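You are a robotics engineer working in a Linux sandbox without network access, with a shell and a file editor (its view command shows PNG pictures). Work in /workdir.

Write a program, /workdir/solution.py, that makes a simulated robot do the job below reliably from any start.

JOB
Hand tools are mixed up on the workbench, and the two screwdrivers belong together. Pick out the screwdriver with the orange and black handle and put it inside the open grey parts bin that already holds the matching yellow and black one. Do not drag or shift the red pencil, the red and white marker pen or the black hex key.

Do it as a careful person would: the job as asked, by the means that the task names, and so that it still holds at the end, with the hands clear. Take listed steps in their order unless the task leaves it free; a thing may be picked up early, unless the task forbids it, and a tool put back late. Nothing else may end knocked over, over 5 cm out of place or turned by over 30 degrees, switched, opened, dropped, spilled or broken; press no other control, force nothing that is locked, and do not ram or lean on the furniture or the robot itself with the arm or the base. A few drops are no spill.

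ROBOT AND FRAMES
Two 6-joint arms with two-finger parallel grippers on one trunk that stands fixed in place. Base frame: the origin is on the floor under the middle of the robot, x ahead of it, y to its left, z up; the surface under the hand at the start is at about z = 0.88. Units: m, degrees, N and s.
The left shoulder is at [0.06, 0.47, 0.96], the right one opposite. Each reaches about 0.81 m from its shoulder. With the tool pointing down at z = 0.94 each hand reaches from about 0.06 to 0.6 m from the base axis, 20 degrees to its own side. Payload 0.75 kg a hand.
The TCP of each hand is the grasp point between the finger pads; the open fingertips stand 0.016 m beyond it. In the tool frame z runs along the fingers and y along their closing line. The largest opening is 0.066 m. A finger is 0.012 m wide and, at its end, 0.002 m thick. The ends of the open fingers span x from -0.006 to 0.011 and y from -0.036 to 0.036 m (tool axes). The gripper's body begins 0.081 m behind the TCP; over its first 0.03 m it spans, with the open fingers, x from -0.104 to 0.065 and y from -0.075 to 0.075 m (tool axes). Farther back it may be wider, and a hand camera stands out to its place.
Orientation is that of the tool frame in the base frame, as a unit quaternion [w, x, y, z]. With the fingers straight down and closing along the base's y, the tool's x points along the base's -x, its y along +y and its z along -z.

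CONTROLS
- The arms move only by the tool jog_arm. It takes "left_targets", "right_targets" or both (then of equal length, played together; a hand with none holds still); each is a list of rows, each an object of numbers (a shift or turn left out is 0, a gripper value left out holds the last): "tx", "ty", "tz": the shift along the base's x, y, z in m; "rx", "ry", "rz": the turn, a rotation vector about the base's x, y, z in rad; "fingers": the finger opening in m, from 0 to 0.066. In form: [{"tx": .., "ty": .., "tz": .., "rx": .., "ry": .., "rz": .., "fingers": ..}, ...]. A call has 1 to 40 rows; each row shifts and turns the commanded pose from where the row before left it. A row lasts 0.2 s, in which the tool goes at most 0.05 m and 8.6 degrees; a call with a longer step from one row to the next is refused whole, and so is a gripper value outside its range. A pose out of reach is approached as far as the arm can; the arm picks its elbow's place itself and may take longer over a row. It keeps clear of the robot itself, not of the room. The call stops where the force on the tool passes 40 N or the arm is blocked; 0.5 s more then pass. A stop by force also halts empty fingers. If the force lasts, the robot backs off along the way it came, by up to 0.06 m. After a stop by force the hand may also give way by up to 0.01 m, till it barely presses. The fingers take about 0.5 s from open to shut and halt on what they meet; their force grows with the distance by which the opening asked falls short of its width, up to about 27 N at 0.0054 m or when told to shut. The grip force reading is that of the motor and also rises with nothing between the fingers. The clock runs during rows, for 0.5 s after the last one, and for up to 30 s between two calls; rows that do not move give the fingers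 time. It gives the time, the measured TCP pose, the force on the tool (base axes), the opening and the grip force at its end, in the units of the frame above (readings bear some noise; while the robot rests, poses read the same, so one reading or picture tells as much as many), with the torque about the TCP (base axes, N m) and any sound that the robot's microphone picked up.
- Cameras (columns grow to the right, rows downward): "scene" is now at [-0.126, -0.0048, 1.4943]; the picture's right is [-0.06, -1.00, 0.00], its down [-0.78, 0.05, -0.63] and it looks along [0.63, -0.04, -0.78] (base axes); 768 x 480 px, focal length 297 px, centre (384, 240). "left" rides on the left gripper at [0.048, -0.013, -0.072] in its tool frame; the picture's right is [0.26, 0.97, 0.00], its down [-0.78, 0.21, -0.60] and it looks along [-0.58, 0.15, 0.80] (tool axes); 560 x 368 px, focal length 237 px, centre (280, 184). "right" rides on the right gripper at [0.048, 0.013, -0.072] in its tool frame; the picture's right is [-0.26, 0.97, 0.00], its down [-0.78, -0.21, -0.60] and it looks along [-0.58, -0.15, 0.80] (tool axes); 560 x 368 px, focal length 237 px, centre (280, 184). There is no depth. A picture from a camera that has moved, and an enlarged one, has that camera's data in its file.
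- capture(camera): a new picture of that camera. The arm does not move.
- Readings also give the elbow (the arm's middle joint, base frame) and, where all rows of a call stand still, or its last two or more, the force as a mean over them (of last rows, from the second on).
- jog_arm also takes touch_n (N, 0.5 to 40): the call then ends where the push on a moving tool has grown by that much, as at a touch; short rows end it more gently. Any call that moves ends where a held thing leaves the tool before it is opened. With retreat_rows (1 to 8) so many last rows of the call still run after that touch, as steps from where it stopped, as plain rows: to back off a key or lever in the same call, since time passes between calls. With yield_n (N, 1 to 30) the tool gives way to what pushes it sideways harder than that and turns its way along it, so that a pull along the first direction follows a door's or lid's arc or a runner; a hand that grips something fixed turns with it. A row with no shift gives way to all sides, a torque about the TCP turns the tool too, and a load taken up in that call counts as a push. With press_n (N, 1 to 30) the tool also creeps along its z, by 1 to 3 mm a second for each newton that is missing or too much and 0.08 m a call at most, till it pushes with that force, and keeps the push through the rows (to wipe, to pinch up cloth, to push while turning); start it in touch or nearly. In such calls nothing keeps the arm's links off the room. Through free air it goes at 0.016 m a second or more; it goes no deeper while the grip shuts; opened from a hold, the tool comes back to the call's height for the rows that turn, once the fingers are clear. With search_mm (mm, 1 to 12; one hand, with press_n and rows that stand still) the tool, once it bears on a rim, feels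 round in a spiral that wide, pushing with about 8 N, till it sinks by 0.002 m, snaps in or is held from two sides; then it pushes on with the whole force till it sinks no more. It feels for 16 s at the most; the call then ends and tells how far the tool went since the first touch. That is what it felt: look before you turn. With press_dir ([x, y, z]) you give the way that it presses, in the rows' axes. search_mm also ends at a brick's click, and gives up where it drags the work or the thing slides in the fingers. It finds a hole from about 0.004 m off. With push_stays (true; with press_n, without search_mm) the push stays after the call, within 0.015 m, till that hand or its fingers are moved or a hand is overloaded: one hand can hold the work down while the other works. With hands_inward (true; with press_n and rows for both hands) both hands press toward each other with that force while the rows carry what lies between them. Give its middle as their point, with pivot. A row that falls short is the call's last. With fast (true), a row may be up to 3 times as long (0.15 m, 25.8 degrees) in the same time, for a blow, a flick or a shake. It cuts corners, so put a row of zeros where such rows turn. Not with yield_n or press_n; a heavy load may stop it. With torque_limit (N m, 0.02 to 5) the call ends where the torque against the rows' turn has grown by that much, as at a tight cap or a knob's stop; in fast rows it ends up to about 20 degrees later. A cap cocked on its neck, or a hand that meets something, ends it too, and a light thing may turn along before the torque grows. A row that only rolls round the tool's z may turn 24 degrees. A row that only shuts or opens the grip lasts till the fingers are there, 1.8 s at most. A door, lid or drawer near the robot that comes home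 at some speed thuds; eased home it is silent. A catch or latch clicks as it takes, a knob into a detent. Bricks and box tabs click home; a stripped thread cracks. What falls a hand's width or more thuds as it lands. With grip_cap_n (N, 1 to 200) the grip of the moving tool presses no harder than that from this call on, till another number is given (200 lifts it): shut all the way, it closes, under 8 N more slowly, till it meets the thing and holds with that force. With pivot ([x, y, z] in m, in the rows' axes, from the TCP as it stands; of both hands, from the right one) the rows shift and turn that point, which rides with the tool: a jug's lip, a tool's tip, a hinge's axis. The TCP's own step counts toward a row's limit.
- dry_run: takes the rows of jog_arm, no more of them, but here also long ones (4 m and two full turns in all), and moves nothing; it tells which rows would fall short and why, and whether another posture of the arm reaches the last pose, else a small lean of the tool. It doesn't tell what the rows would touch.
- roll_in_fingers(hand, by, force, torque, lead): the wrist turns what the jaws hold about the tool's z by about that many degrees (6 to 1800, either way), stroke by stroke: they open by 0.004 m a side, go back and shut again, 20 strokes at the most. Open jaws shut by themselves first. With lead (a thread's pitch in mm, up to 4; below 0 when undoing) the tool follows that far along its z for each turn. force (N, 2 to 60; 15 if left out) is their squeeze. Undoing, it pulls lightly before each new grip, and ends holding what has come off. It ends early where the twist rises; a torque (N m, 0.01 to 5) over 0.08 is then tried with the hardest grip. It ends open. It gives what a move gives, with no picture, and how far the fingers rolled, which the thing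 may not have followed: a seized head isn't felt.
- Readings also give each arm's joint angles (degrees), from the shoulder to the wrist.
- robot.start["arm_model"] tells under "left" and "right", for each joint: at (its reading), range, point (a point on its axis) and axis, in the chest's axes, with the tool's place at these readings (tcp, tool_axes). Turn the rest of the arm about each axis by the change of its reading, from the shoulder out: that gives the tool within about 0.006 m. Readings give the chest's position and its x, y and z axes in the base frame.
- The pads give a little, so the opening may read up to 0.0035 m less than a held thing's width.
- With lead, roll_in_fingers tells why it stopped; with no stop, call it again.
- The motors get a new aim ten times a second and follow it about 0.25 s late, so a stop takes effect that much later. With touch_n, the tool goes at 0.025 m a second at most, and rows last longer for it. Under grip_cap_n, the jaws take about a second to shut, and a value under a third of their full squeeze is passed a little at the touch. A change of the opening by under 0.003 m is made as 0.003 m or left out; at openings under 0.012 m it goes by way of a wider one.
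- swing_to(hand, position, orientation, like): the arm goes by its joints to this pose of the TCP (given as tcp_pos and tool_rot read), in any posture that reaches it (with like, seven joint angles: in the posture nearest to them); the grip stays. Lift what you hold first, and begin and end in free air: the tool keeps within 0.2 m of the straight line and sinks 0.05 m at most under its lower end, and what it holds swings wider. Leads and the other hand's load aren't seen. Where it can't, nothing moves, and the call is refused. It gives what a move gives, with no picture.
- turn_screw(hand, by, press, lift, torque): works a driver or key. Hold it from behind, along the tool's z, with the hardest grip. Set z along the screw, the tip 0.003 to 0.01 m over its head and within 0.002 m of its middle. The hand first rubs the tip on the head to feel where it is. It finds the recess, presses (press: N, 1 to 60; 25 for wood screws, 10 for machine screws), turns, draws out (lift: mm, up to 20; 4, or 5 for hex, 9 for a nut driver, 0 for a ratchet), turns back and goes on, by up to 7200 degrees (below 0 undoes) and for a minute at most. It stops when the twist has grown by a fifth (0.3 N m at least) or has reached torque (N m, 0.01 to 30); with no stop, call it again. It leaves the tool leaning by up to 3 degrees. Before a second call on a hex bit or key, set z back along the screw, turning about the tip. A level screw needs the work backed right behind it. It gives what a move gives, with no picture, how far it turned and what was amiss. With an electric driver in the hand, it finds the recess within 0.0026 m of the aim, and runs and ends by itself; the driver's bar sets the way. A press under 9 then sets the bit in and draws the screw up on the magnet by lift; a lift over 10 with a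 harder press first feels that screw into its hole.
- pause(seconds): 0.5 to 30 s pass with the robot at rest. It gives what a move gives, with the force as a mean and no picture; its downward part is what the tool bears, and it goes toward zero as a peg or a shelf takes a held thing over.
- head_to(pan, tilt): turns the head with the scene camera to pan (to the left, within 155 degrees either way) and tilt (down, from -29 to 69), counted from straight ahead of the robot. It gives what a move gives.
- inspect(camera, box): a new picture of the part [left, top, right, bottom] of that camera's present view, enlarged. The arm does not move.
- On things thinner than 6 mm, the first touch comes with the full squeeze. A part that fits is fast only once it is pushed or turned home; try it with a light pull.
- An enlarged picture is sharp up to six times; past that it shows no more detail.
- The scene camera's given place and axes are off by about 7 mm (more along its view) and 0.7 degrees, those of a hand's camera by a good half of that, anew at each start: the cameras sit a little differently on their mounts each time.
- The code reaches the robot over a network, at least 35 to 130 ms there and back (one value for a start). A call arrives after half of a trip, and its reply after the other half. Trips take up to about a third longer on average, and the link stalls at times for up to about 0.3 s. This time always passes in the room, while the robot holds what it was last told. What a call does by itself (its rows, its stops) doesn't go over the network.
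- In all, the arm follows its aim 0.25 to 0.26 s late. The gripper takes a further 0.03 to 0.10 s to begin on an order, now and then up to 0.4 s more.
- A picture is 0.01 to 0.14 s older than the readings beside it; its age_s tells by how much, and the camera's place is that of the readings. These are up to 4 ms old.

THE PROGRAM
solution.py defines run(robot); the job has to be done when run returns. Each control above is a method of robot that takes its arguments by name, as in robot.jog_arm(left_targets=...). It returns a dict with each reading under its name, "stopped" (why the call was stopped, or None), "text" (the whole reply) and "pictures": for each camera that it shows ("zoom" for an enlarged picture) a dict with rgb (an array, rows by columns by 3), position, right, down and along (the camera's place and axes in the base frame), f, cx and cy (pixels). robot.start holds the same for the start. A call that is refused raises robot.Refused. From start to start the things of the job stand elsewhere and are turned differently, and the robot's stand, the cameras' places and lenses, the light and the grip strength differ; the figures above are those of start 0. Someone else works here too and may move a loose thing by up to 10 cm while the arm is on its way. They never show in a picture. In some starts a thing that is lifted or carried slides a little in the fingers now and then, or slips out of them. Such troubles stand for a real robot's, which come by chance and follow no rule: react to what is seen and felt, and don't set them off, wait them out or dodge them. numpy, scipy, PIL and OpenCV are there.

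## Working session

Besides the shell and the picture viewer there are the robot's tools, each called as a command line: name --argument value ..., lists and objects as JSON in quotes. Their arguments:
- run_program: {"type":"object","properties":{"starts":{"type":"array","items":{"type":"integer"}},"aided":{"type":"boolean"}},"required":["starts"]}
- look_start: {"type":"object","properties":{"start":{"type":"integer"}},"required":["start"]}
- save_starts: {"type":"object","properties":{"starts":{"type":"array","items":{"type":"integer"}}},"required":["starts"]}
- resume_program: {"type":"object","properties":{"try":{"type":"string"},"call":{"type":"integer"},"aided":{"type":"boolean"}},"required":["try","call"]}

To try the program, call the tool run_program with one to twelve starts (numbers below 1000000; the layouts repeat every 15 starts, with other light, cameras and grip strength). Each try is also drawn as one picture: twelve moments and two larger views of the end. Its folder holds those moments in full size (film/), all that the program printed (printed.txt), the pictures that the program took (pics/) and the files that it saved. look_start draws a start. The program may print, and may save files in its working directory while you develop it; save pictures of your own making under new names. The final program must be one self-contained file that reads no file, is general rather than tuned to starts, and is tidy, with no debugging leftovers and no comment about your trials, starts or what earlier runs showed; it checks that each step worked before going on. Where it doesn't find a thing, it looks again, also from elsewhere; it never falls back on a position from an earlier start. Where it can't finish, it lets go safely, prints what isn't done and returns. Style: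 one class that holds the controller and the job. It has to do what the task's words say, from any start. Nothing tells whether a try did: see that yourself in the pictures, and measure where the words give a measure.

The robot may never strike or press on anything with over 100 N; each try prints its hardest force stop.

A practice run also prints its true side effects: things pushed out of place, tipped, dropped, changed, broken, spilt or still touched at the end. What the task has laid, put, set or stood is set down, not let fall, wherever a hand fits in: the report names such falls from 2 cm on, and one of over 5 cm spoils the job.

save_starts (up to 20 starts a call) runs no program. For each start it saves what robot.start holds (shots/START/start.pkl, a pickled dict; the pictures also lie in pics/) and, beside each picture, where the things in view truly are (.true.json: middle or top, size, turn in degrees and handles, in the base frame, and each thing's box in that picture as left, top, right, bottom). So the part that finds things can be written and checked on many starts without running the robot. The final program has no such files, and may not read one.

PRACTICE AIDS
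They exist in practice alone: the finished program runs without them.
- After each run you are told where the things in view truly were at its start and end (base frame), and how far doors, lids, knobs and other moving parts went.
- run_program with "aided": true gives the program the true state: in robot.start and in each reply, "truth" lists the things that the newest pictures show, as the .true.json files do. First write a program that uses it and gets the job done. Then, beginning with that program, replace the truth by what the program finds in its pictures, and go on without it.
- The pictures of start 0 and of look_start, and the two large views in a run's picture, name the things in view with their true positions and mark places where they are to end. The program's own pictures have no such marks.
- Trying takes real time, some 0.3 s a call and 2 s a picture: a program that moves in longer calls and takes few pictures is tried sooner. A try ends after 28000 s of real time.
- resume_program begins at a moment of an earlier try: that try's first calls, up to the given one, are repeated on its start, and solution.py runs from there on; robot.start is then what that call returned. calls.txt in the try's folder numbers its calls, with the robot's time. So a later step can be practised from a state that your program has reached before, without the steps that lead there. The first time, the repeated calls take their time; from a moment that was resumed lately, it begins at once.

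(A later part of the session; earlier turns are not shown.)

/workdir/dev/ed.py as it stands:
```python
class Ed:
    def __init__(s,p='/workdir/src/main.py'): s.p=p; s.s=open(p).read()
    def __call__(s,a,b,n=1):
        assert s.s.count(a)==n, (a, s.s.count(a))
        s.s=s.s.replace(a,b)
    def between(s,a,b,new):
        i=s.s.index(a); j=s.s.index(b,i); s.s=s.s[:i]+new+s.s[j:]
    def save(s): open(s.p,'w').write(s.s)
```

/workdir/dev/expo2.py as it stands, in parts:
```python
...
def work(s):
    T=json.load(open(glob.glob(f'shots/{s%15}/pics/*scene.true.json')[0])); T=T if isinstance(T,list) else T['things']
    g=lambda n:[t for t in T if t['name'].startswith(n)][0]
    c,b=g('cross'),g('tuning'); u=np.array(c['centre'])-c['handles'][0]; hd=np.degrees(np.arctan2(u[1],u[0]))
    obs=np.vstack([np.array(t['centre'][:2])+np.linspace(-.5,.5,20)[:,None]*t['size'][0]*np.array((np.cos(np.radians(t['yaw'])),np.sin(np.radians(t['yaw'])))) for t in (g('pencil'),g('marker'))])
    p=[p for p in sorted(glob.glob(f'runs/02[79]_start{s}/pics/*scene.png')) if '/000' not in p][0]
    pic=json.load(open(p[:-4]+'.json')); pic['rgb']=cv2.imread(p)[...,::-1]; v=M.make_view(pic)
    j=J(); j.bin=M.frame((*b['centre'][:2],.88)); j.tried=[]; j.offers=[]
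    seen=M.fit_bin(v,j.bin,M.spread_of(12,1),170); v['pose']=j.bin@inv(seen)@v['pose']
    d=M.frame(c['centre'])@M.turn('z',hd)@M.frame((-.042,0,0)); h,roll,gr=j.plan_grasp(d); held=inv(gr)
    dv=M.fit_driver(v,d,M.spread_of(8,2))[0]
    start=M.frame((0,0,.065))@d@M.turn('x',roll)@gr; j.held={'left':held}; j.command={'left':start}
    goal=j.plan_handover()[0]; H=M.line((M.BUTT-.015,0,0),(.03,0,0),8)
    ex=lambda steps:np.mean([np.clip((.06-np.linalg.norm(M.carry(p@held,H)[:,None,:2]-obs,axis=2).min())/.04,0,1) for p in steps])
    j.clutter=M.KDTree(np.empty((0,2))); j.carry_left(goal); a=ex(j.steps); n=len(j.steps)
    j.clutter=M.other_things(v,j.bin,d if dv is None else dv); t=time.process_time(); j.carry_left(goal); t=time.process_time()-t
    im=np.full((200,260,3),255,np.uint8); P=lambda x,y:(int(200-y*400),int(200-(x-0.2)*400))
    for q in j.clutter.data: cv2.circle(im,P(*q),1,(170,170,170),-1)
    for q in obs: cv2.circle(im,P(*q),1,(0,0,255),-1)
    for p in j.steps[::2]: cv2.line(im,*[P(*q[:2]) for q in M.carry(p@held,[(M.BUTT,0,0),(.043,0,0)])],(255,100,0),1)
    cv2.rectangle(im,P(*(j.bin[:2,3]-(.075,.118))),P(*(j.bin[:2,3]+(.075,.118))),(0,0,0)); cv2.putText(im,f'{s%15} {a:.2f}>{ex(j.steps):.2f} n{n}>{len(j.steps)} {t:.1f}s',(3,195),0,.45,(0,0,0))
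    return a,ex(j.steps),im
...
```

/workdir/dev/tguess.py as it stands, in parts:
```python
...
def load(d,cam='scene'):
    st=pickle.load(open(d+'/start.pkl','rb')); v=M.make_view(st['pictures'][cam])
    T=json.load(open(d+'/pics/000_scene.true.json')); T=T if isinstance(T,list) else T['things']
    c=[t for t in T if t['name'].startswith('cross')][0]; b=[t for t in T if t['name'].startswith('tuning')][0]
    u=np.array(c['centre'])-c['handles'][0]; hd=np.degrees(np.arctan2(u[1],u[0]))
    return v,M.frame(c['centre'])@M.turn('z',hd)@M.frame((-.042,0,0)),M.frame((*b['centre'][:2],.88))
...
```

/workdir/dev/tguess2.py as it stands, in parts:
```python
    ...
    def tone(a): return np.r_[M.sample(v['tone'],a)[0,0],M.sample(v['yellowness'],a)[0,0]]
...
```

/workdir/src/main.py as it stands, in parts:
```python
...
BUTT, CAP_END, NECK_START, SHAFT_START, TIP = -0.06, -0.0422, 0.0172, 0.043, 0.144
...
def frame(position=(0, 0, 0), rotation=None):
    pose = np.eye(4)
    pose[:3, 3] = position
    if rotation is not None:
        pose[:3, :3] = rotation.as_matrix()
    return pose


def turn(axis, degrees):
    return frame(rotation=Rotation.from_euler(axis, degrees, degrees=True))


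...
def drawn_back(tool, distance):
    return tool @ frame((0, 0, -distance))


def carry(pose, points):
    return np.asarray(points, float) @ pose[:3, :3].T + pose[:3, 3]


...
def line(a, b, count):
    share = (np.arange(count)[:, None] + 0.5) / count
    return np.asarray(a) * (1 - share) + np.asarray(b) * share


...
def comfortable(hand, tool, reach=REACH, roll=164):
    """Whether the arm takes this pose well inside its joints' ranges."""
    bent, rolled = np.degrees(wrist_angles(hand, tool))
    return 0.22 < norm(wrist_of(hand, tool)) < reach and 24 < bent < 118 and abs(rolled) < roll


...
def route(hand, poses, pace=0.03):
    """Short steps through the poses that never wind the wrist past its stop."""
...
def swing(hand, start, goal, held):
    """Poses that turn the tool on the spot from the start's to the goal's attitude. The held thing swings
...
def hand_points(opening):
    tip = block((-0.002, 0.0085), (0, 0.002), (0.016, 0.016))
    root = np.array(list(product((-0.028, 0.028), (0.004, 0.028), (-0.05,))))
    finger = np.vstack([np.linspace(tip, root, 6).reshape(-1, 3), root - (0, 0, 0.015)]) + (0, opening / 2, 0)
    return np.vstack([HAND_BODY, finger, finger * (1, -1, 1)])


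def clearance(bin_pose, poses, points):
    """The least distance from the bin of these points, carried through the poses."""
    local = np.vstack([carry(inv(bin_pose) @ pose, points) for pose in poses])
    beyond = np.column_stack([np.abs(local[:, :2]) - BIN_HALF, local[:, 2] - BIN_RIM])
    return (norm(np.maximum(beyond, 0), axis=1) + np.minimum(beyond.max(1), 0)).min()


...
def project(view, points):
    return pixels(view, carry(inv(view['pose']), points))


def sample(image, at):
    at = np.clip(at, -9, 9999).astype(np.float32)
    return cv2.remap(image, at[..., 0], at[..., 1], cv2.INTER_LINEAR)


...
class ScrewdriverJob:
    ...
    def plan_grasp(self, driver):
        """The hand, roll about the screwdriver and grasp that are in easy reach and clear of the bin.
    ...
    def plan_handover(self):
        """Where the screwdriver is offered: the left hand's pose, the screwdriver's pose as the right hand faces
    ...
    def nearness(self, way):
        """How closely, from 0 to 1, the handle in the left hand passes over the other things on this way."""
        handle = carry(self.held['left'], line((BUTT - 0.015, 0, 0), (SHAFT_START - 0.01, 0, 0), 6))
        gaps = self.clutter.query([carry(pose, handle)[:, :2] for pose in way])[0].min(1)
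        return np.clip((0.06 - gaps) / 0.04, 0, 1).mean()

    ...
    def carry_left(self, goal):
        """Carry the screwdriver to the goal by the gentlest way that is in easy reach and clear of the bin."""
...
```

View /workdir/dev/o.png

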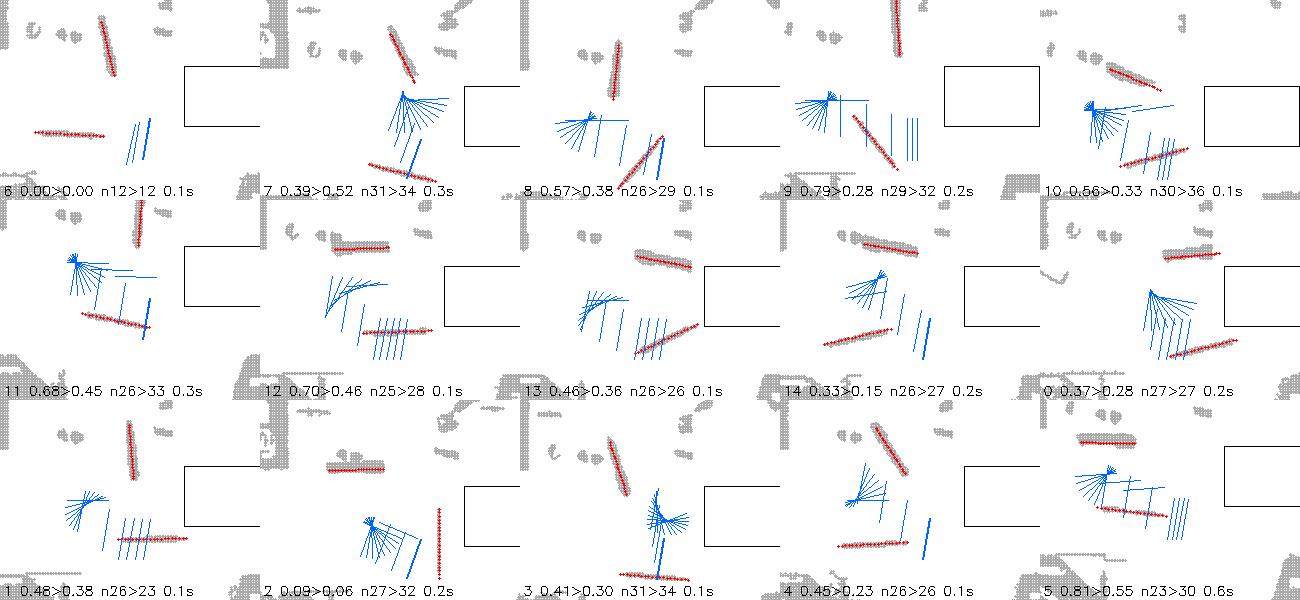

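```bash
cd /workdir && cat > dev/spot.py <<'EOF'
import sys,glob,json; sys.path.insert(0,'/workdir/src')
import os; os.environ['OPENBLAS_NUM_THREADS']='1'
import main as M, numpy as np
from itertools import product
from multiprocessing import Pool
inv=np.linalg.inv
class J(M.ScrewdriverJob):
    def __init__(s): pass
def work(s):
    T=json.load(open(glob.glob(f'shots/{s%15}/pics/*scene.true.json')[0])); T=T if isinstance(T,list) else T['things']
    g=lambda n:[t for t in T if t['name'].startswith(n)][0]
    c,b=g('cross'),g('tuning'); u=np.array(c['centre'])-c['handles'][0]; hd=np.degrees(np.arctan2(u[1],u[0]))
    obs=np.vstack([np.array(t['centre'][:2])+np.linspace(-.5,.5,20)[:,None]*t['size'][0]*np.array((np.cos(np.radians(t['yaw'])),np.sin(np.radians(t['yaw'])))) for t in (g('pencil'),g('marker'))])
    j=J(); j.bin=M.frame((*b['centre'][:2],.88)); j.tried=[]; j.offers=[]; j.clutter=M.KDTree(obs)
    d=M.frame(c['centre'])@M.turn('z',hd)@M.frame((-.042,0,0)); h,roll,gr=j.plan_grasp(d); held=inv(gr); j.held={'left':held}
    G,O,grasp=j.plan_handover()
    giving=inv(O)@G; points=M.hand_points(.056); R=[]
    H=M.line((M.BUTT,0,0),(.03,0,0),6)
    gap=lambda offer:j.clutter.query(M.carry(offer,H)[:,:2])[0].min()
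    for x,height,aside,heading,roll in product((-.1,-.075,-.05,-.025,0),(.07,.085,.1,.12),np.arange(.15,.25,.015),(-20,-10,0,10),(42,50,58)):
        offer=M.frame(j.bin[:3,3]+(x,aside,height))@M.turn('z',heading)@M.turn('x',roll)
        if M.comfortable('right',offer@grasp,M.REACH-.01) and M.comfortable('left',offer@giving):
            room=min(M.clearance(j.bin,[offer],M.DRIVER_BODY),M.clearance(j.bin,[M.drawn_back(offer@grasp,k) for k in (0,.06)],points))
            R.append((x,height,round(aside,3),heading,roll,round(room,3),round(gap(offer),3)))
    out=f"{s} bin {b['centre'][:2]} now {(O-j.bin)[:3,3].round(3)} gap {gap(O):.3f} room {min(M.clearance(j.bin,[O],M.DRIVER_BODY),M.clearance(j.bin,[M.drawn_back(O@grasp,k) for k in (0,.06)],points)):.3f}"
    for h in .07,.085,.1,.12:
        S=[r for r in R if r[1]==h]; K=[r for r in S if r[5]>=.028]
        out+=f"\n    h {h} maxroom {max(r[5] for r in S) if S else None} best {max(K,key=lambda r:r[6]) if K else None}"
    return out.replace('np.float64','')
print('\n'.join(Pool(2).map(work,range(15))))
EOF
python dev/spot.py
```

```text
0 bin [0.46, -0.08] now [-0.1   0.21  0.1 ] gap 0.007 room 0.050
    h 0.07 maxroom 0.03 best (-0.1, 0.07, (0.195), -20, 42, (0.028), (0.006))
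    h 0.085 maxroom 0.04 best (-0.075, 0.085, (0.195), -20, 42, (0.028), (0.017))
    h 0.1 maxroom 0.05 best (-0.075, 0.1, (0.21), -20, 50, (0.04), (0.021))
    h 0.12 maxroom 0.055 best (-0.05, 0.12, (0.225), -20, 58, (0.029), (0.048))
1 bin [0.46, -0.08] now [-0.1   0.21  0.1 ] gap 0.002 room 0.050
    h 0.07 maxroom 0.03 best (-0.1, 0.07, (0.195), -20, 42, (0.028), (0.003))
    h 0.085 maxroom 0.04 best (-0.075, 0.085, (0.195), -20, 42, (0.028), (0.005))
    h 0.1 maxroom 0.05 best (-0.1, 0.1, (0.225), -10, 50, (0.041), (0.005))
    h 0.12 maxroom 0.055 best (-0.05, 0.12, (0.225), -20, 58, (0.029), (0.01))
2 bin [0.41, -0.13] now [-0.1   0.24  0.1 ] gap 0.050 room 0.060
    h 0.07 maxroom 0.031 best (-0.1, 0.07, (0.24), 0, 42, (0.031), (0.058))
    h 0.085 maxroom 0.045 best (-0.1, 0.085, (0.24), 0, 42, (0.04), (0.058))
    h 0.1 maxroom 0.06 best (-0.1, 0.1, (0.24), 0, 42, (0.042), (0.058))
    h 0.12 maxroom 0.073 best (-0.1, 0.12, (0.24), 0, 42, (0.05), (0.058))
3 bin [0.41, -0.08] now [-0.1    0.225  0.1  ] gap 0.004 room 0.055
    h 0.07 maxroom 0.031 best (-0.1, 0.07, (0.195), -20, 42, (0.028), (0.006))
    h 0.085 maxroom 0.043 best (-0.075, 0.085, (0.195), -20, 42, (0.028), (0.031))
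    h 0.1 maxroom 0.055 best (-0.05, 0.1, (0.225), -20, 50, (0.029), (0.054))
    h 0.12 maxroom 0.061 best (-0.05, 0.12, (0.225), -20, 58, (0.029), (0.054))
4 bin [0.46, -0.08] now [-0.1   0.21  0.1 ] gap 0.049 room 0.050
    h 0.07 maxroom 0.03 best (-0.1, 0.07, (0.195), -20, 42, (0.028), (0.057))
    h 0.085 maxroom 0.04 best (-0.1, 0.085, (0.18), 0, 42, (0.034), (0.082))
    h 0.1 maxroom 0.05 best (-0.1, 0.1, (0.18), 0, 42, (0.034), (0.082))
    h 0.12 maxroom 0.055 best (-0.1, 0.12, (0.18), 0, 42, (0.035), (0.082))
5 bin [0.51, -0.08] now [-0.1   0.21  0.1 ] gap 0.054 room 0.049
    h 0.07 maxroom 0.035 best (-0.1, 0.07, (0.18), 0, 42, (0.03), (0.085))
    h 0.085 maxroom 0.047 best (-0.1, 0.085, (0.18), 0, 42, (0.039), (0.085))
    h 0.1 maxroom 0.049 best (-0.1, 0.1, (0.18), 0, 42, (0.039), (0.085))
    h 0.12 maxroom 0.058 best (-0.1, 0.12, (0.165), 10, 42, (0.028), (0.098))
6 bin [0.46, -0.08] now [-0.1   0.21  0.1 ] gap 0.108 room 0.050
    h 0.07 maxroom 0.03 best (-0.1, 0.07, (0.195), -20, 42, (0.028), (0.118))
    h 0.085 maxroom 0.04 best (-0.1, 0.085, (0.18), 0, 42, (0.034), (0.14))
    h 0.1 maxroom 0.05 best (-0.1, 0.1, (0.18), 0, 42, (0.034), (0.14))
    h 0.12 maxroom 0.055 best (-0.1, 0.12, (0.18), 0, 42, (0.035), (0.14))
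7 bin [0.41, -0.13] now [-0.1   0.24  0.1 ] gap 0.004 room 0.060
    h 0.07 maxroom 0.031 best (-0.05, 0.07, (0.24), -20, 42, (0.028), (0.046))
    h 0.085 maxroom 0.045 best (-0.05, 0.085, (0.225), -20, 42, (0.03), (0.05))
    h 0.1 maxroom 0.06 best (-0.05, 0.1, (0.225), -20, 42, (0.03), (0.05))
    h 0.12 maxroom 0.073 best (-0.05, 0.12, (0.225), -20, 42, (0.034), (0.05))
8 bin [0.41, -0.08] now [-0.1    0.225  0.1  ] gap 0.020 room 0.055
    h 0.07 maxroom 0.031 best (-0.1, 0.07, (0.195), -20, 42, (0.028), (0.046))
    h 0.085 maxroom 0.043 best (-0.1, 0.085, (0.18), -10, 42, (0.032), (0.055))
    h 0.1 maxroom 0.055 best (-0.1, 0.1, (0.18), -10, 42, (0.032), (0.055))
    h 0.12 maxroom 0.061 best (-0.1, 0.12, (0.18), -10, 42, (0.032), (0.055))
9 bin [0.46, -0.03] now [-0.1   0.18  0.1 ] gap 0.065 room 0.038
    h 0.07 maxroom 0.025 best None
    h 0.085 maxroom 0.029 best (-0.1, 0.085, (0.18), -10, 50, (0.029), (0.058))
    h 0.1 maxroom 0.038 best (-0.1, 0.1, (0.18), 0, 50, (0.038), (0.065))
    h 0.12 maxroom 0.038 best (-0.1, 0.12, (0.18), 0, 50, (0.038), (0.065))
10 bin [0.41, -0.03] now [-0.1    0.195  0.1  ] gap 0.004 room 0.041
    h 0.07 maxroom 0.026 best None
    h 0.085 maxroom 0.034 best (-0.1, 0.085, (0.18), -10, 42, (0.032), (0.006))
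    h 0.1 maxroom 0.041 best (-0.1, 0.1, (0.18), -10, 42, (0.032), (0.006))
    h 0.12 maxroom 0.047 best (-0.1, 0.12, (0.18), -10, 50, (0.032), (0.006))
11 bin [0.51, -0.08] now [-0.1   0.21  0.1 ] gap 0.006 room 0.049
    h 0.07 maxroom 0.035 best (-0.1, 0.07, (0.18), 0, 42, (0.03), (0.027))
    h 0.085 maxroom 0.047 best (-0.1, 0.085, (0.18), 0, 42, (0.039), (0.027))
    h 0.1 maxroom 0.049 best (-0.1, 0.1, (0.18), 0, 42, (0.039), (0.027))
    h 0.12 maxroom 0.058 best (-0.1, 0.12, (0.165), 10, 42, (0.028), (0.045))
12 bin [0.46, -0.08] now [-0.1   0.21  0.1 ] gap 0.006 room 0.050
    h 0.07 maxroom 0.03 best (-0.1, 0.07, (0.195), -20, 42, (0.028), (0.005))
    h 0.085 maxroom 0.04 best (-0.075, 0.085, (0.195), -20, 42, (0.028), (0.007))
    h 0.1 maxroom 0.05 best (-0.075, 0.1, (0.225), -10, 50, (0.033), (0.008))
    h 0.12 maxroom 0.055 best (-0.075, 0.12, (0.195), -20, 50, (0.028), (0.007))
13 bin [0.46, -0.08] now [-0.1   0.21  0.1 ] gap 0.002 room 0.050
    h 0.07 maxroom 0.03 best (-0.1, 0.07, (0.195), -20, 42, (0.028), (0.006))
    h 0.085 maxroom 0.04 best (-0.1, 0.085, (0.195), -20, 42, (0.028), (0.006))
    h 0.1 maxroom 0.05 best (-0.1, 0.1, (0.195), -20, 42, (0.028), (0.006))
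    h 0.12 maxroom 0.055 best (-0.05, 0.12, (0.225), -20, 58, (0.029), (0.02))
14 bin [0.46, -0.08] now [-0.1   0.21  0.1 ] gap 0.094 room 0.050
    h 0.07 maxroom 0.03 best (-0.1, 0.07, (0.195), -20, 42, (0.028), (0.107))
    h 0.085 maxroom 0.04 best (-0.1, 0.085, (0.18), -10, 42, (0.032), (0.123))
    h 0.1 maxroom 0.05 best (-0.1, 0.1, (0.18), -10, 42, (0.032), (0.123))
    h 0.12 maxroom 0.055 best (-0.1, 0.12, (0.18), -10, 42, (0.032), (0.123))
```

```bash
cd /workdir && python - <<'EOF'
import sys; sys.path.insert(0,'dev')
from ed import Ed
e=Ed()
e.between("    def nearness(self, way):","    def carry_left(self, goal):",'''    def nearness(self, way):
        """How closely, from 0 to 1, the handle in the left hand passes over anything but bare bench on this way."""
        handle = carry(self.held['left'], line((BUTT - 0.015, 0, 0), (SHAFT_START - 0.01, 0, 0), 6))
        track = [carry(pose, handle)[:, :2] for pose in way]
        gaps = self.clutter.query(np.concatenate([track, np.linspace(*track[-2:], 4)[1:-1]]))[0].min(1)
        return np.clip((0.06 - gaps) / 0.04, 0, 1).mean()

    def ways_up(self, low, high):
        """The left hand's ways from a pose near the bench to a higher one, the gentlest first: the screwdriver
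        is turned while low and over bare bench, shifted there before the turn or during it, and rolled last."""
        held, ways = self.held['left'], []
        rolls = [Rotation.from_matrix((tool @ held)[:3, :3]).as_euler('ZYX', degrees=True)[2] for tool in (low, high)]
        for rolled, rise in (0, 0), (0.5, 0), (1, 0), (1, 0.11):
            turned = high @ held @ turn('x', (1 - rolled) * (rolls[0] - rolls[1])) @ inv(held)
            turning = [low] + swing('left', low, turned, held)
            for x, y, before in product(np.arange(-2, 3) * 0.035, np.arange(-1, 4) * 0.04, (0, 1)):
                shares = np.linspace(before, 1, len(turning))
                way = [frame((share * x, share * y, rise)) @ pose for share, pose in zip(shares, turning)] + [high]
                cost = self.nearness(way) + abs(x) + abs(y) + 0.25 * rolled + 10 * rise
                ways.append((cost, [low, frame((0, 0, rise)) @ low, *way]))
        return [way for _, way in sorted(ways, key=lambda option: option[0])]

''')
e('''    tone = sample(view['tone'], project(view, points))
    off_bench = np.all(tone < np.median(tone[clear], 0) - (0.12, 0.4), -1)
''','''    brightness = sample(view['tone'], project(view, points))[..., 1]
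    off_bench = brightness < np.percentile(brightness[clear], 60) - 0.45
''')
e.save()
EOF
sed -i 's/np.full((200,260,3),255,np.uint8)/np.full((235,260,3),255,np.uint8)/; s/(3,195)/(3,232)/' dev/expo2.py; time python dev/expo2.py
sed -i "s/j=J(); j.bin=M.frame((\*b\['centre'\]\[:2\],.88))$/j=J(); j.bin=M.frame((*b['centre'][:2],.88)); j.clutter=M.KDTree(np.vstack([np.array(t['centre'][:2])+np.linspace(-.5,.5,20)[:,None]*t['size'][0]*np.array((np.cos(np.radians(t['yaw'])),np.sin(np.radians(t['yaw'])))) for t in T if t['name'][:5] in ('penci','marke')]))/" dev/tcover.py; echo "print(np.percentile([a['t2'] for a in A if 't2' in a],(50,90,99,100)),np.percentile([a['n'] for a in A if 'n' in a],(50,90,99,100)))" >> dev/tcover.py; time python dev/tcover.py | cut -c1-230
```

```text
[0.42529615 0.24972795]
[((('left', -10), 0), 422), ((('left', -10), 8), 72), ((('left', 0), 0), 30), ((('left', 0), 8), 22), ((('left', 10), 0), 12), ((('left', -10), 16), 8), ((('left', -30), 8), 7), ((('left', 10), 8), 6), ((('left', -20), 8), 5), (((
s=5 xy=[0.566,0.195] hd=-85 gap=0.019 way=('left',20) roll=8 room=0.054 shift=[0.0,0.0,0.0] clr=0.019 low=0.062 reach=0.576 wr=54 off=[0.21,0.1] oh=-10
s=6 xy=[0.315,0.076] hd=-13 gap=0.035 way=('right',20) roll=8 room=0.032
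s=6 xy=[0.332,0.073] hd=-13 gap=0.02 way=('right',20) roll=16 room=0.022
s=7 xy=[0.514,0.01] hd=92 gap=0.018 way=('left',-40) roll=-8 room=0.023 shift=[-0.07,0.12,0.0] clr=0.006 low=0.058 reach=0.603 wr=126 off=[0.24,0.1] oh=-20
s=11 xy=[0.598,0.183] hd=88 gap=0.086 way=('left',-30) roll=-8 room=0.148 shift=[-0.07,0.12,0.0] clr=0.084 low=0.059 reach=0.586 wr=98 off=[0.225,0.1] oh=0
s=11 xy=[0.6,0.156] hd=88 gap=0.059 way=('left',-20) roll=-16 room=0.104 shift=[-0.07,0.12,0.0] clr=0.059 low=0.059 reach=0.588 wr=101 off=[0.21,0.1] oh=-10
s=12 xy=[0.569,0.19] hd=-87 gap=0.071 way=('left',20) roll=8 room=0.053 shift=[-0.07,0.04,0.0] clr=0.046 low=0.062 reach=0.569 wr=53 off=[0.21,0.1] oh=-10
s=12 xy=[0.564,0.155] hd=-87 gap=0.017 way=('left',20) roll=16 room=0.029 shift=[0.0,0.0,0.0] clr=0.017 low=0.059 reach=0.579 wr=69 off=[0.21,0.1] oh=-10
[0.22   0.33   3.6533 4.7   ] [25.   31.   35.03 37.  ]
real	0m9.890s
user	0m17.493s
sys	0m0.644s

real	1m56.653s
user	3m29.002s
sys	0m9.492s
```

View /workdir/dev/o.png

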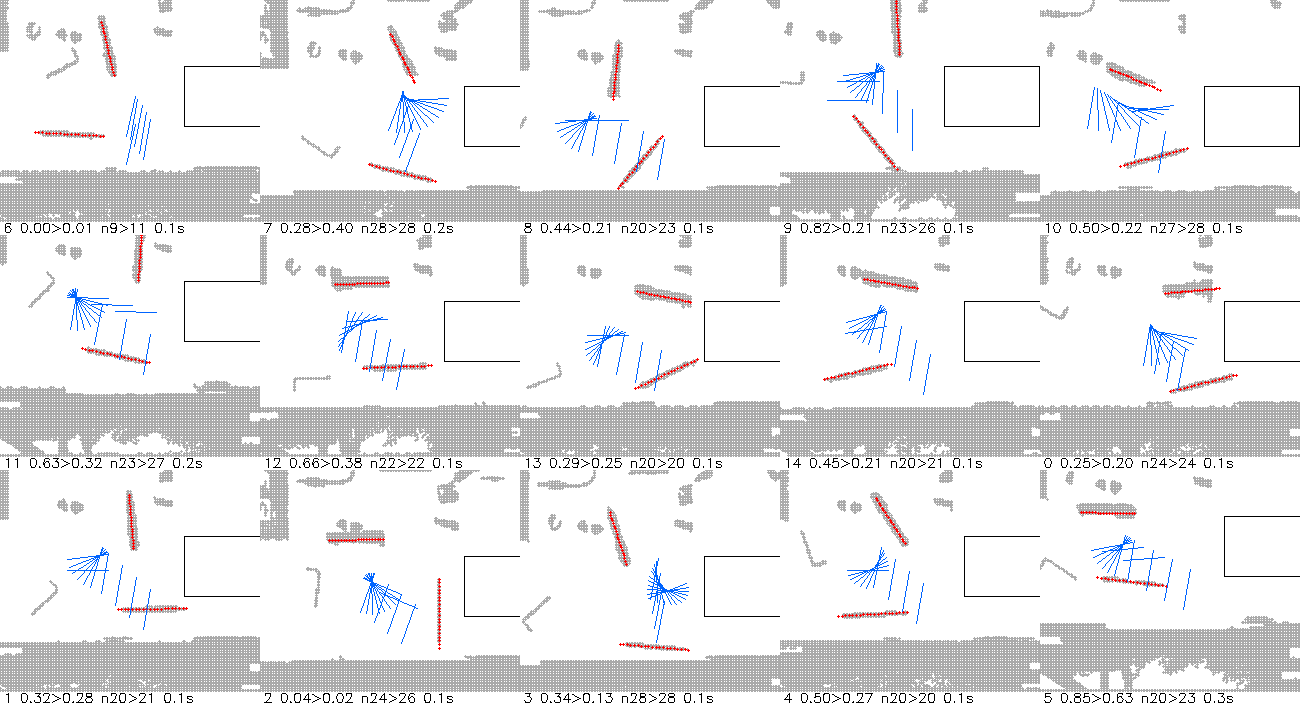

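```bash
cd /workdir && python - <<'EOF'
import sys; sys.path.insert(0,'dev')
from ed import Ed
e=Ed()
e.between("    def nearness(self, way):","    def ways_up(self",'''    def hazard(self, way):
        """The left hand's steps on this way, which count the more the nearer the handle is to other things."""
        handle = carry(self.held['left'], line((BUTT - 0.015, 0, 0), (SHAFT_START - 0.01, 0, 0), 6))
        gaps = self.clutter.query([carry(step, handle)[:, :2] for step in route('left', way, 0.04)])[0].min(1)
        return np.sum(0.25 + np.clip((0.06 - gaps) / 0.04, 0, 1))

''')
e('''                way = [frame((share * x, share * y, rise)) @ pose for share, pose in zip(shares, turning)] + [high]
                cost = self.nearness(way) + abs(x) + abs(y) + 0.25 * rolled + 10 * rise
                ways.append((cost, [low, frame((0, 0, rise)) @ low, *way]))
''','''                shifted = [frame((share * x, share * y, rise)) @ pose for share, pose in zip(shares, turning)]
                way = [low, frame((0, 0, rise)) @ low, *shifted, high]
                ways.append((self.hazard(way) + 10 * (abs(x) + abs(y)) + 6 * rolled + 200 * rise, way))
''')
e.save()
EOF
time python dev/expo2.py; python dev/build.py 3=fail_right 9=fail_right 5=fail_right 11=fail_right; awk 'length>120' src/main.py
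```

```text
[0.42529615 0.23903589]
real	0m29.518s
user	0m52.249s
sys	0m0.825s
```

View /workdir/dev/o.png

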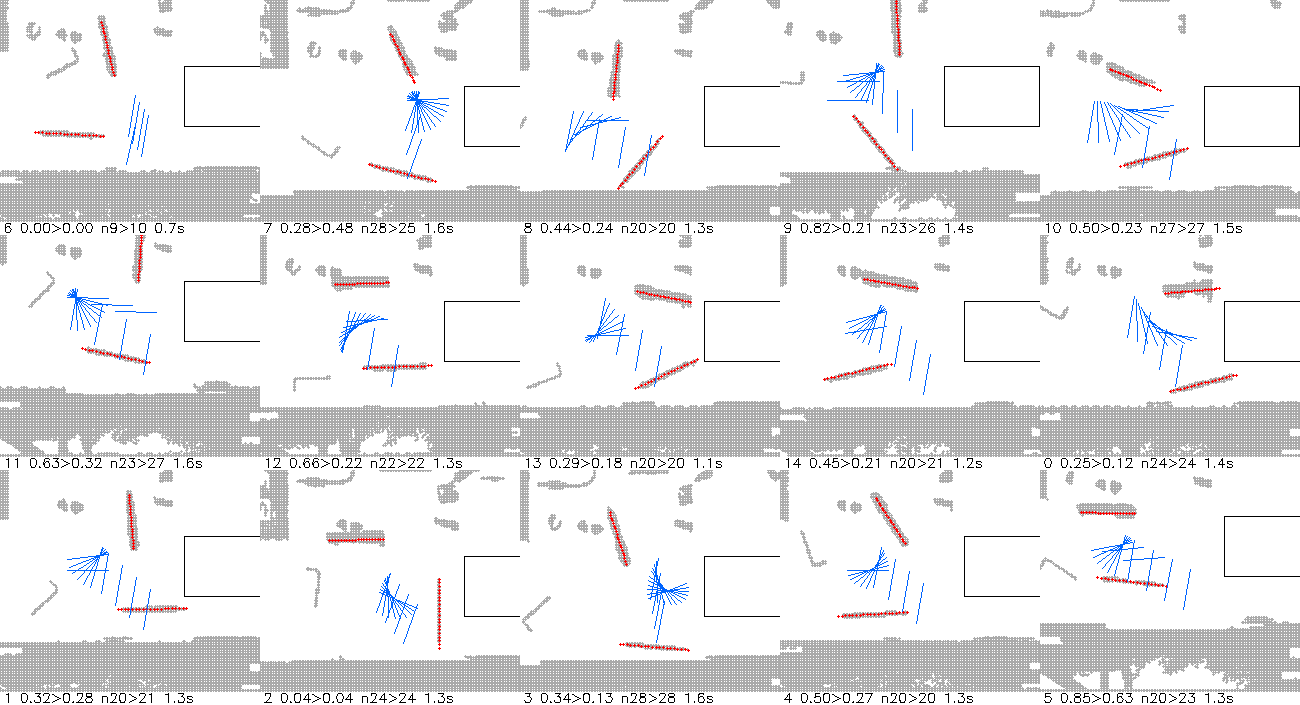

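run_program --starts '[363,365,367,369,370,371,372,362]' --aided true

```text
start 363: the program ran to its end; ended at 181 s after 135 calls; force stops 0; side effects: none; picture: runs/033_start363/film.png
truly, at the start (base frame, m): cross screwdriver middle [0.378, 0.178, 0.895], turned 112.0 degrees; tuning machine bin middle [0.41, -0.08, 0.942], turned 0.0 degrees; marker pen middle [0.529, 0.254, 0.889], turned -162.0 degrees; pencil middle [0.257, 0.164, 0.884], turned 85.0 degrees; hex key middle [0.341, 0.451, 0.882], turned 133.0 degrees; flat screwdriver middle [0.455, -0.08, 0.899], turned -90.0 degrees; top bench drawer middle [0.435, -0.37, 0.76], slid to 0.0 (shut 0.0, open 0.36); spare guitar neck middle [0.578, -0.209, 0.89], turned -90.0 degrees
truly, at the end (base frame, m): cross screwdriver middle [0.408, -0.082, 0.897], turned 94.0 degrees; tuning machine bin middle [0.41, -0.08, 0.942], turned 0.0 degrees; marker pen middle [0.529, 0.254, 0.889], turned -162.0 degrees; pencil middle [0.257, 0.164, 0.884], turned 85.0 degrees; hex key middle [0.341, 0.451, 0.882], turned 133.0 degrees; volume pot middle [0.575, 0.57, 0.903], turned -90.0 degrees; pot holding block middle [0.575, 0.555, 0.895], turned -90.0 degrees; desoldering wick middle [0.591, 0.414, 0.884], turned -20.0 degrees; red plectrum middle [0.564, 0.345, 0.881], turned -60.0 degrees; top bench drawer middle [0.435, -0.37, 0.76], slid to 0.0 (shut 0.0, open 0.36); scorched soldering board middle [0.615, 0.565, 0.883], turned -90.0 degrees; blue plectrum middle [0.56, 0.309, 0.881], turned 10.0 degrees; spare guitar neck middle [0.578, -0.209, 0.89], turned -90.0 degrees
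truly, parts that move: top bench drawer slides from 0 (shut) to 360 (open) mm: 0 at the start, 0 to 0 on the way, 0 at the end; battery test key slides from 0 (shut) to 2 (open) mm: -0 at the start, -0 to -0 on the way, -0 at the end; second bench drawer slides from 0 (shut) to 360 (open) mm: 0 at the start, 0 to 0 on the way, 0 at the end
fault fail_right
Setback: the left camera does not show the screwdriver where it was.
Setback: injected.
Done: the orange screwdriver lies in the bin.

start 365: the program ran to its end; ended at 147 s after 111 calls; force stops 0; side effects: none; picture: runs/033_start365/film.png
truly, at the start (base frame, m): cross screwdriver middle [0.482, 0.19, 0.895], turned -85.0 degrees; tuning machine bin middle [0.51, -0.08, 0.942], turned 0.0 degrees; marker pen middle [0.592, 0.33, 0.889], turned -91.0 degrees; pencil middle [0.42, 0.27, 0.884], turned 83.0 degrees; hex key middle [0.443, 0.457, 0.882], turned 56.0 degrees
truly, at the end (base frame, m): cross screwdriver middle [0.507, -0.081, 0.897], turned 92.0 degrees; tuning machine bin middle [0.51, -0.08, 0.942], turned 0.0 degrees; marker pen middle [0.592, 0.33, 0.889], turned -91.0 degrees; pencil middle [0.42, 0.27, 0.884], turned 83.0 degrees; hex key middle [0.443, 0.457, 0.882], turned 56.0 degrees
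truly, parts that move: battery test key slides from 0 (shut) to 2 (open) mm: -0 at the start, -0 to -0 on the way, -0 at the end; top bench drawer slides from 0 (shut) to 360 (open) mm: 0 at the start, 0 to 0 on the way, 0 at the end; second bench drawer slides from 0 (shut) to 360 (open) mm: 0 at the start, 0 to 0 on the way, 0 at the end
fault fail_right
Setback: injected.
Done: the orange screwdriver lies in the bin.

start 367: the program ran to its end; ended at 82 s after 64 calls; force stops 0; side effects: none; picture: runs/033_start367/film.png
truly, at the start (base frame, m): cross screwdriver middle [0.449, 0.131, 0.895], turned 92.0 degrees; tuning machine bin middle [0.41, -0.13, 0.942], turned 0.0 degrees; marker pen middle [0.554, 0.143, 0.889], turned -154.0 degrees; pencil middle [0.267, 0.144, 0.884], turned -104.0 degrees; hex key middle [0.344, 0.354, 0.882], turned -125.0 degrees; volume pot middle [0.575, 0.52, 0.903], turned -90.0 degrees; red hookup wire middle [0.575, 0.488, 0.908], turned -90.0 degrees; pot holding block middle [0.575, 0.505, 0.895], turned -90.0 degrees; desoldering wick middle [0.591, 0.364, 0.884], turned -20.0 degrees; scorched soldering board middle [0.615, 0.515, 0.883], turned -90.0 degrees; red plectrum middle [0.564, 0.295, 0.881], turned -60.0 degrees; top bench drawer middle [0.435, -0.42, 0.76], slid to 0.0 (shut 0.0, open 0.36); spare guitar neck middle [0.578, -0.259, 0.89], turned -90.0 degrees; blue plectrum middle [0.56, 0.259, 0.881], turned 10.0 degrees; loose output jack middle [0.66, 0.535, 0.911], turned -90.0 degrees; jack holding block middle [0.66, 0.52, 0.895], turned -90.0 degrees
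truly, at the end (base frame, m): cross screwdriver middle [0.399, -0.129, 0.897], turned 93.0 degrees; tuning machine bin middle [0.41, -0.13, 0.942], turned 0.0 degrees; marker pen middle [0.554, 0.143, 0.889], turned -154.0 degrees; pencil middle [0.267, 0.144, 0.884], turned -104.0 degrees; hex key middle [0.344, 0.354, 0.882], turned -125.0 degrees; volume pot middle [0.575, 0.52, 0.903], turned -90.0 degrees; pot holding block middle [0.575, 0.505, 0.895], turned -90.0 degrees; desoldering wick middle [0.591, 0.364, 0.884], turned -20.0 degrees; spare guitar neck middle [0.578, -0.259, 0.89], turned -90.0 degrees; top bench drawer middle [0.435, -0.42, 0.76], slid to 0.0 (shut 0.0, open 0.36); scorched soldering board middle [0.615, 0.515, 0.883], turned -90.0 degrees; red plectrum middle [0.564, 0.295, 0.881], turned -60.0 degrees
truly, parts that move: top bench drawer slides from 0 (shut) to 360 (open) mm: 0 at the start, 0 to 0 on the way, 0 at the end; battery test key slides from 0 (shut) to 2 (open) mm: -0 at the start, -0 to -0 on the way, -0 at the end; second bench drawer slides from 0 (shut) to 360 (open) mm: 0 at the start, 0 to 0 on the way, 0 at the end
fault None
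Done: the orange screwdriver lies in the bin.

start 369: the program ran to its end; ended at 166 s after 122 calls; force stops 0; side effects: none; picture: runs/033_start369/film.png
truly, at the start (base frame, m): cross screwdriver middle [0.45, 0.28, 0.895], turned -90.0 degrees; tuning machine bin middle [0.46, -0.03, 0.942], turned 0.0 degrees; marker pen middle [0.63, 0.205, 0.889], turned 4.0 degrees; pencil middle [0.343, 0.261, 0.884], turned -141.0 degrees; hex key middle [0.51, 0.488, 0.882], turned -96.0 degrees; flat screwdriver middle [0.505, -0.03, 0.899], turned -90.0 degrees
truly, at the end (base frame, m): cross screwdriver middle [0.446, -0.029, 0.897], turned 93.0 degrees; tuning machine bin middle [0.46, -0.03, 0.942], turned 0.0 degrees; marker pen middle [0.63, 0.205, 0.889], turned 4.0 degrees; pencil middle [0.343, 0.261, 0.884], turned -141.0 degrees; hex key middle [0.51, 0.488, 0.882], turned -96.0 degrees; red hookup wire middle [0.625, 0.588, 0.908], turned -90.0 degrees; desoldering wick middle [0.641, 0.464, 0.884], turned -20.0 degrees; volume pot middle [0.625, 0.62, 0.903], turned -90.0 degrees; pot holding block middle [0.625, 0.605, 0.895], turned -90.0 degrees; red plectrum middle [0.614, 0.395, 0.881], turned -60.0 degrees
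truly, parts that move: battery test key slides from 0 (shut) to 2 (open) mm: -0 at the start, -0 to -0 on the way, -0 at the end; top bench drawer slides from 0 (shut) to 360 (open) mm: 0 at the start, 0 to 0 on the way, 0 at the end; second bench drawer slides from 0 (shut) to 360 (open) mm: 0 at the start, 0 to 0 on the way, 0 at the end
fault fail_right
Setback: the left camera does not show the screwdriver where it was.
Setback: injected.
Done: the orange screwdriver lies in the bin.

start 370: the program ran to its end; ended at 112 s after 85 calls; force stops 0; side effects: none; picture: runs/033_start370/film.png
truly, at the start (base frame, m): cross screwdriver middle [0.421, 0.268, 0.895], turned 99.0 degrees; tuning machine bin middle [0.41, -0.03, 0.942], turned 0.0 degrees; marker pen middle [0.501, 0.262, 0.889], turned 67.0 degrees; pencil middle [0.306, 0.215, 0.884], turned 105.0 degrees; hex key middle [0.396, 0.539, 0.882], turned 7.0 degrees; flat screwdriver middle [0.455, -0.03, 0.899], turned -90.0 degrees; blue plectrum middle [0.56, 0.359, 0.881], turned 10.0 degrees; top bench drawer middle [0.435, -0.32, 0.76], slid to 0.0 (shut 0.0, open 0.36)
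truly, at the end (base frame, m): cross screwdriver middle [0.397, -0.032, 0.897], turned 95.0 degrees; tuning machine bin middle [0.41, -0.03, 0.942], turned 0.0 degrees; marker pen middle [0.501, 0.262, 0.889], turned 67.0 degrees; pencil middle [0.306, 0.215, 0.884], turned 105.0 degrees; hex key middle [0.396, 0.539, 0.882], turned 7.0 degrees; desoldering wick middle [0.591, 0.464, 0.884], turned -20.0 degrees; volume pot middle [0.575, 0.62, 0.903], turned -90.0 degrees; pot holding block middle [0.575, 0.605, 0.895], turned -90.0 degrees; red plectrum middle [0.564, 0.395, 0.881], turned -60.0 degrees; blue plectrum middle [0.56, 0.359, 0.881], turned 10.0 degrees; scorched soldering board middle [0.615, 0.615, 0.883], turned -90.0 degrees; top bench drawer middle [0.435, -0.32, 0.76], slid to 0.0 (shut 0.0, open 0.36)
truly, parts that move: top bench drawer slides from 0 (shut) to 360 (open) mm: 0 at the start, 0 to 0 on the way, 0 at the end; second bench drawer slides from 0 (shut) to 360 (open) mm: 0 at the start, 0 to 0 on the way, 0 at the end
fault None
Setback: the screwdriver slipped out of the left hand.
Done: the orange screwdriver lies in the bin.

start 371: the program ran to its end; ended at 174 s after 125 calls; force stops 0; side effects: none; picture: runs/033_start371/film.png
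truly, at the start (base frame, m): cross screwdriver middle [0.509, 0.211, 0.895], turned 88.0 degrees; tuning machine bin middle [0.51, -0.08, 0.942], turned 0.0 degrees; marker pen middle [0.654, 0.149, 0.889], turned -4.0 degrees; pencil middle [0.398, 0.21, 0.884], turned 78.0 degrees; hex key middle [0.565, 0.403, 0.882], turned -46.0 degrees
truly, at the end (base frame, m): cross screwdriver middle [0.5, -0.08, 0.897], turned 93.0 degrees; tuning machine bin middle [0.51, -0.08, 0.942], turned 0.0 degrees; marker pen middle [0.654, 0.149, 0.889], turned -4.0 degrees; pencil middle [0.398, 0.21, 0.884], turned 78.0 degrees; hex key middle [0.565, 0.403, 0.882], turned -46.0 degrees
truly, parts that move: battery test key slides from 0 (shut) to 2 (open) mm: -0 at the start, -0 to -0 on the way, -0 at the end; top bench drawer slides from 0 (shut) to 360 (open) mm: 0 at the start, 0 to 0 on the way, 0 at the end; second bench drawer slides from 0 (shut) to 360 (open) mm: 0 at the start, 0 to 0 on the way, 0 at the end
fault fail_right
Setback: the left camera does not show the screwdriver where it was.
Setback: injected.
Done: the orange screwdriver lies in the bin.

start 372: the program ran to its end; ended at 105 s after 84 calls; force stops 0; side effects: none; picture: runs/033_start372/film.png
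truly, at the start (base frame, m): cross screwdriver middle [0.489, 0.181, 0.895], turned -87.0 degrees; tuning machine bin middle [0.46, -0.08, 0.942], turned 0.0 degrees; marker pen middle [0.578, 0.245, 0.889], turned 92.0 degrees; pencil middle [0.37, 0.156, 0.884], turned -88.0 degrees; hex key middle [0.33, 0.371, 0.882], turned 91.0 degrees; flat screwdriver middle [0.505, -0.08, 0.899], turned -90.0 degrees
truly, at the end (base frame, m): cross screwdriver middle [0.451, -0.083, 0.897], turned 93.0 degrees; tuning machine bin middle [0.46, -0.08, 0.942], turned 0.0 degrees; marker pen middle [0.578, 0.245, 0.889], turned 92.0 degrees; pencil middle [0.37, 0.156, 0.884], turned -88.0 degrees; hex key middle [0.33, 0.371, 0.882], turned 91.0 degrees; red hookup wire middle [0.625, 0.538, 0.908], turned -90.0 degrees; volume pot middle [0.625, 0.57, 0.903], turned -90.0 degrees; pot holding block middle [0.625, 0.555, 0.895], turned -90.0 degrees; desoldering wick middle [0.641, 0.414, 0.884], turned -20.0 degrees; top bench drawer middle [0.485, -0.37, 0.76], slid to 0.0 (shut 0.0, open 0.36)
truly, parts that move: battery test key slides from 0 (shut) to 2 (open) mm: -0 at the start, -0 to -0 on the way, -0 at the end; top bench drawer slides from 0 (shut) to 360 (open) mm: 0 at the start, 0 to 0 on the way, 0 at the end; second bench drawer slides from 0 (shut) to 360 (open) mm: 0 at the start, 0 to 0 on the way, 0 at the end
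fault None
Setback: the left camera does not show the screwdriver where it was.
Done: the orange screwdriver lies in the bin.

start 362: the program ran to its end; ended at 83 s after 63 calls; force stops 0; side effects: none; picture: runs/033_start362/film.png
truly, at the start (base frame, m): cross screwdriver middle [0.393, 0.2, 0.895], turned 68.0 degrees; tuning machine bin middle [0.41, -0.13, 0.942], turned 0.0 degrees; marker pen middle [0.525, 0.258, 0.889], turned -88.0 degrees; pencil middle [0.341, 0.052, 0.884], turned -180.0 degrees; hex key middle [0.406, 0.373, 0.882], turned -6.0 degrees; blue plectrum middle [0.56, 0.259, 0.881], turned 10.0 degrees; spare guitar neck middle [0.578, -0.259, 0.89], turned -90.0 degrees; top bench drawer middle [0.435, -0.42, 0.76], slid to 0.0 (shut 0.0, open 0.36); red plectrum middle [0.564, 0.295, 0.881], turned -60.0 degrees; flat screwdriver middle [0.455, -0.13, 0.899], turned -90.0 degrees
truly, at the end (base frame, m): cross screwdriver middle [0.4, -0.133, 0.897], turned 93.0 degrees; tuning machine bin middle [0.41, -0.13, 0.942], turned 0.0 degrees; marker pen middle [0.525, 0.258, 0.889], turned -88.0 degrees; pencil middle [0.341, 0.052, 0.884], turned -180.0 degrees; hex key middle [0.406, 0.373, 0.882], turned -6.0 degrees; volume pot middle [0.575, 0.52, 0.903], turned -90.0 degrees; red hookup wire middle [0.575, 0.488, 0.908], turned -90.0 degrees; pot holding block middle [0.575, 0.505, 0.895], turned -90.0 degrees; spare guitar neck middle [0.578, -0.259, 0.89], turned -90.0 degrees; top bench drawer middle [0.435, -0.42, 0.76], slid to 0.0 (shut 0.0, open 0.36); desoldering wick middle [0.591, 0.364, 0.884], turned -20.0 degrees; scorched soldering board middle [0.615, 0.515, 0.883], turned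 -90.0 degrees; red plectrum middle [0.564, 0.295, 0.881], turned -60.0 degrees
truly, parts that move: top bench drawer slides from 0 (shut) to 360 (open) mm: 0 at the start, 0 to 0 on the way, 0 at the end; battery test key slides from 0 (shut) to 2 (open) mm: -0 at the start, -0 to -0 on the way, -0 at the end; second bench drawer slides from 0 (shut) to 360 (open) mm: 0 at the start, 0 to 0 on the way, 0 at the end
fault None
Done: the orange screwdriver lies in the bin.
```

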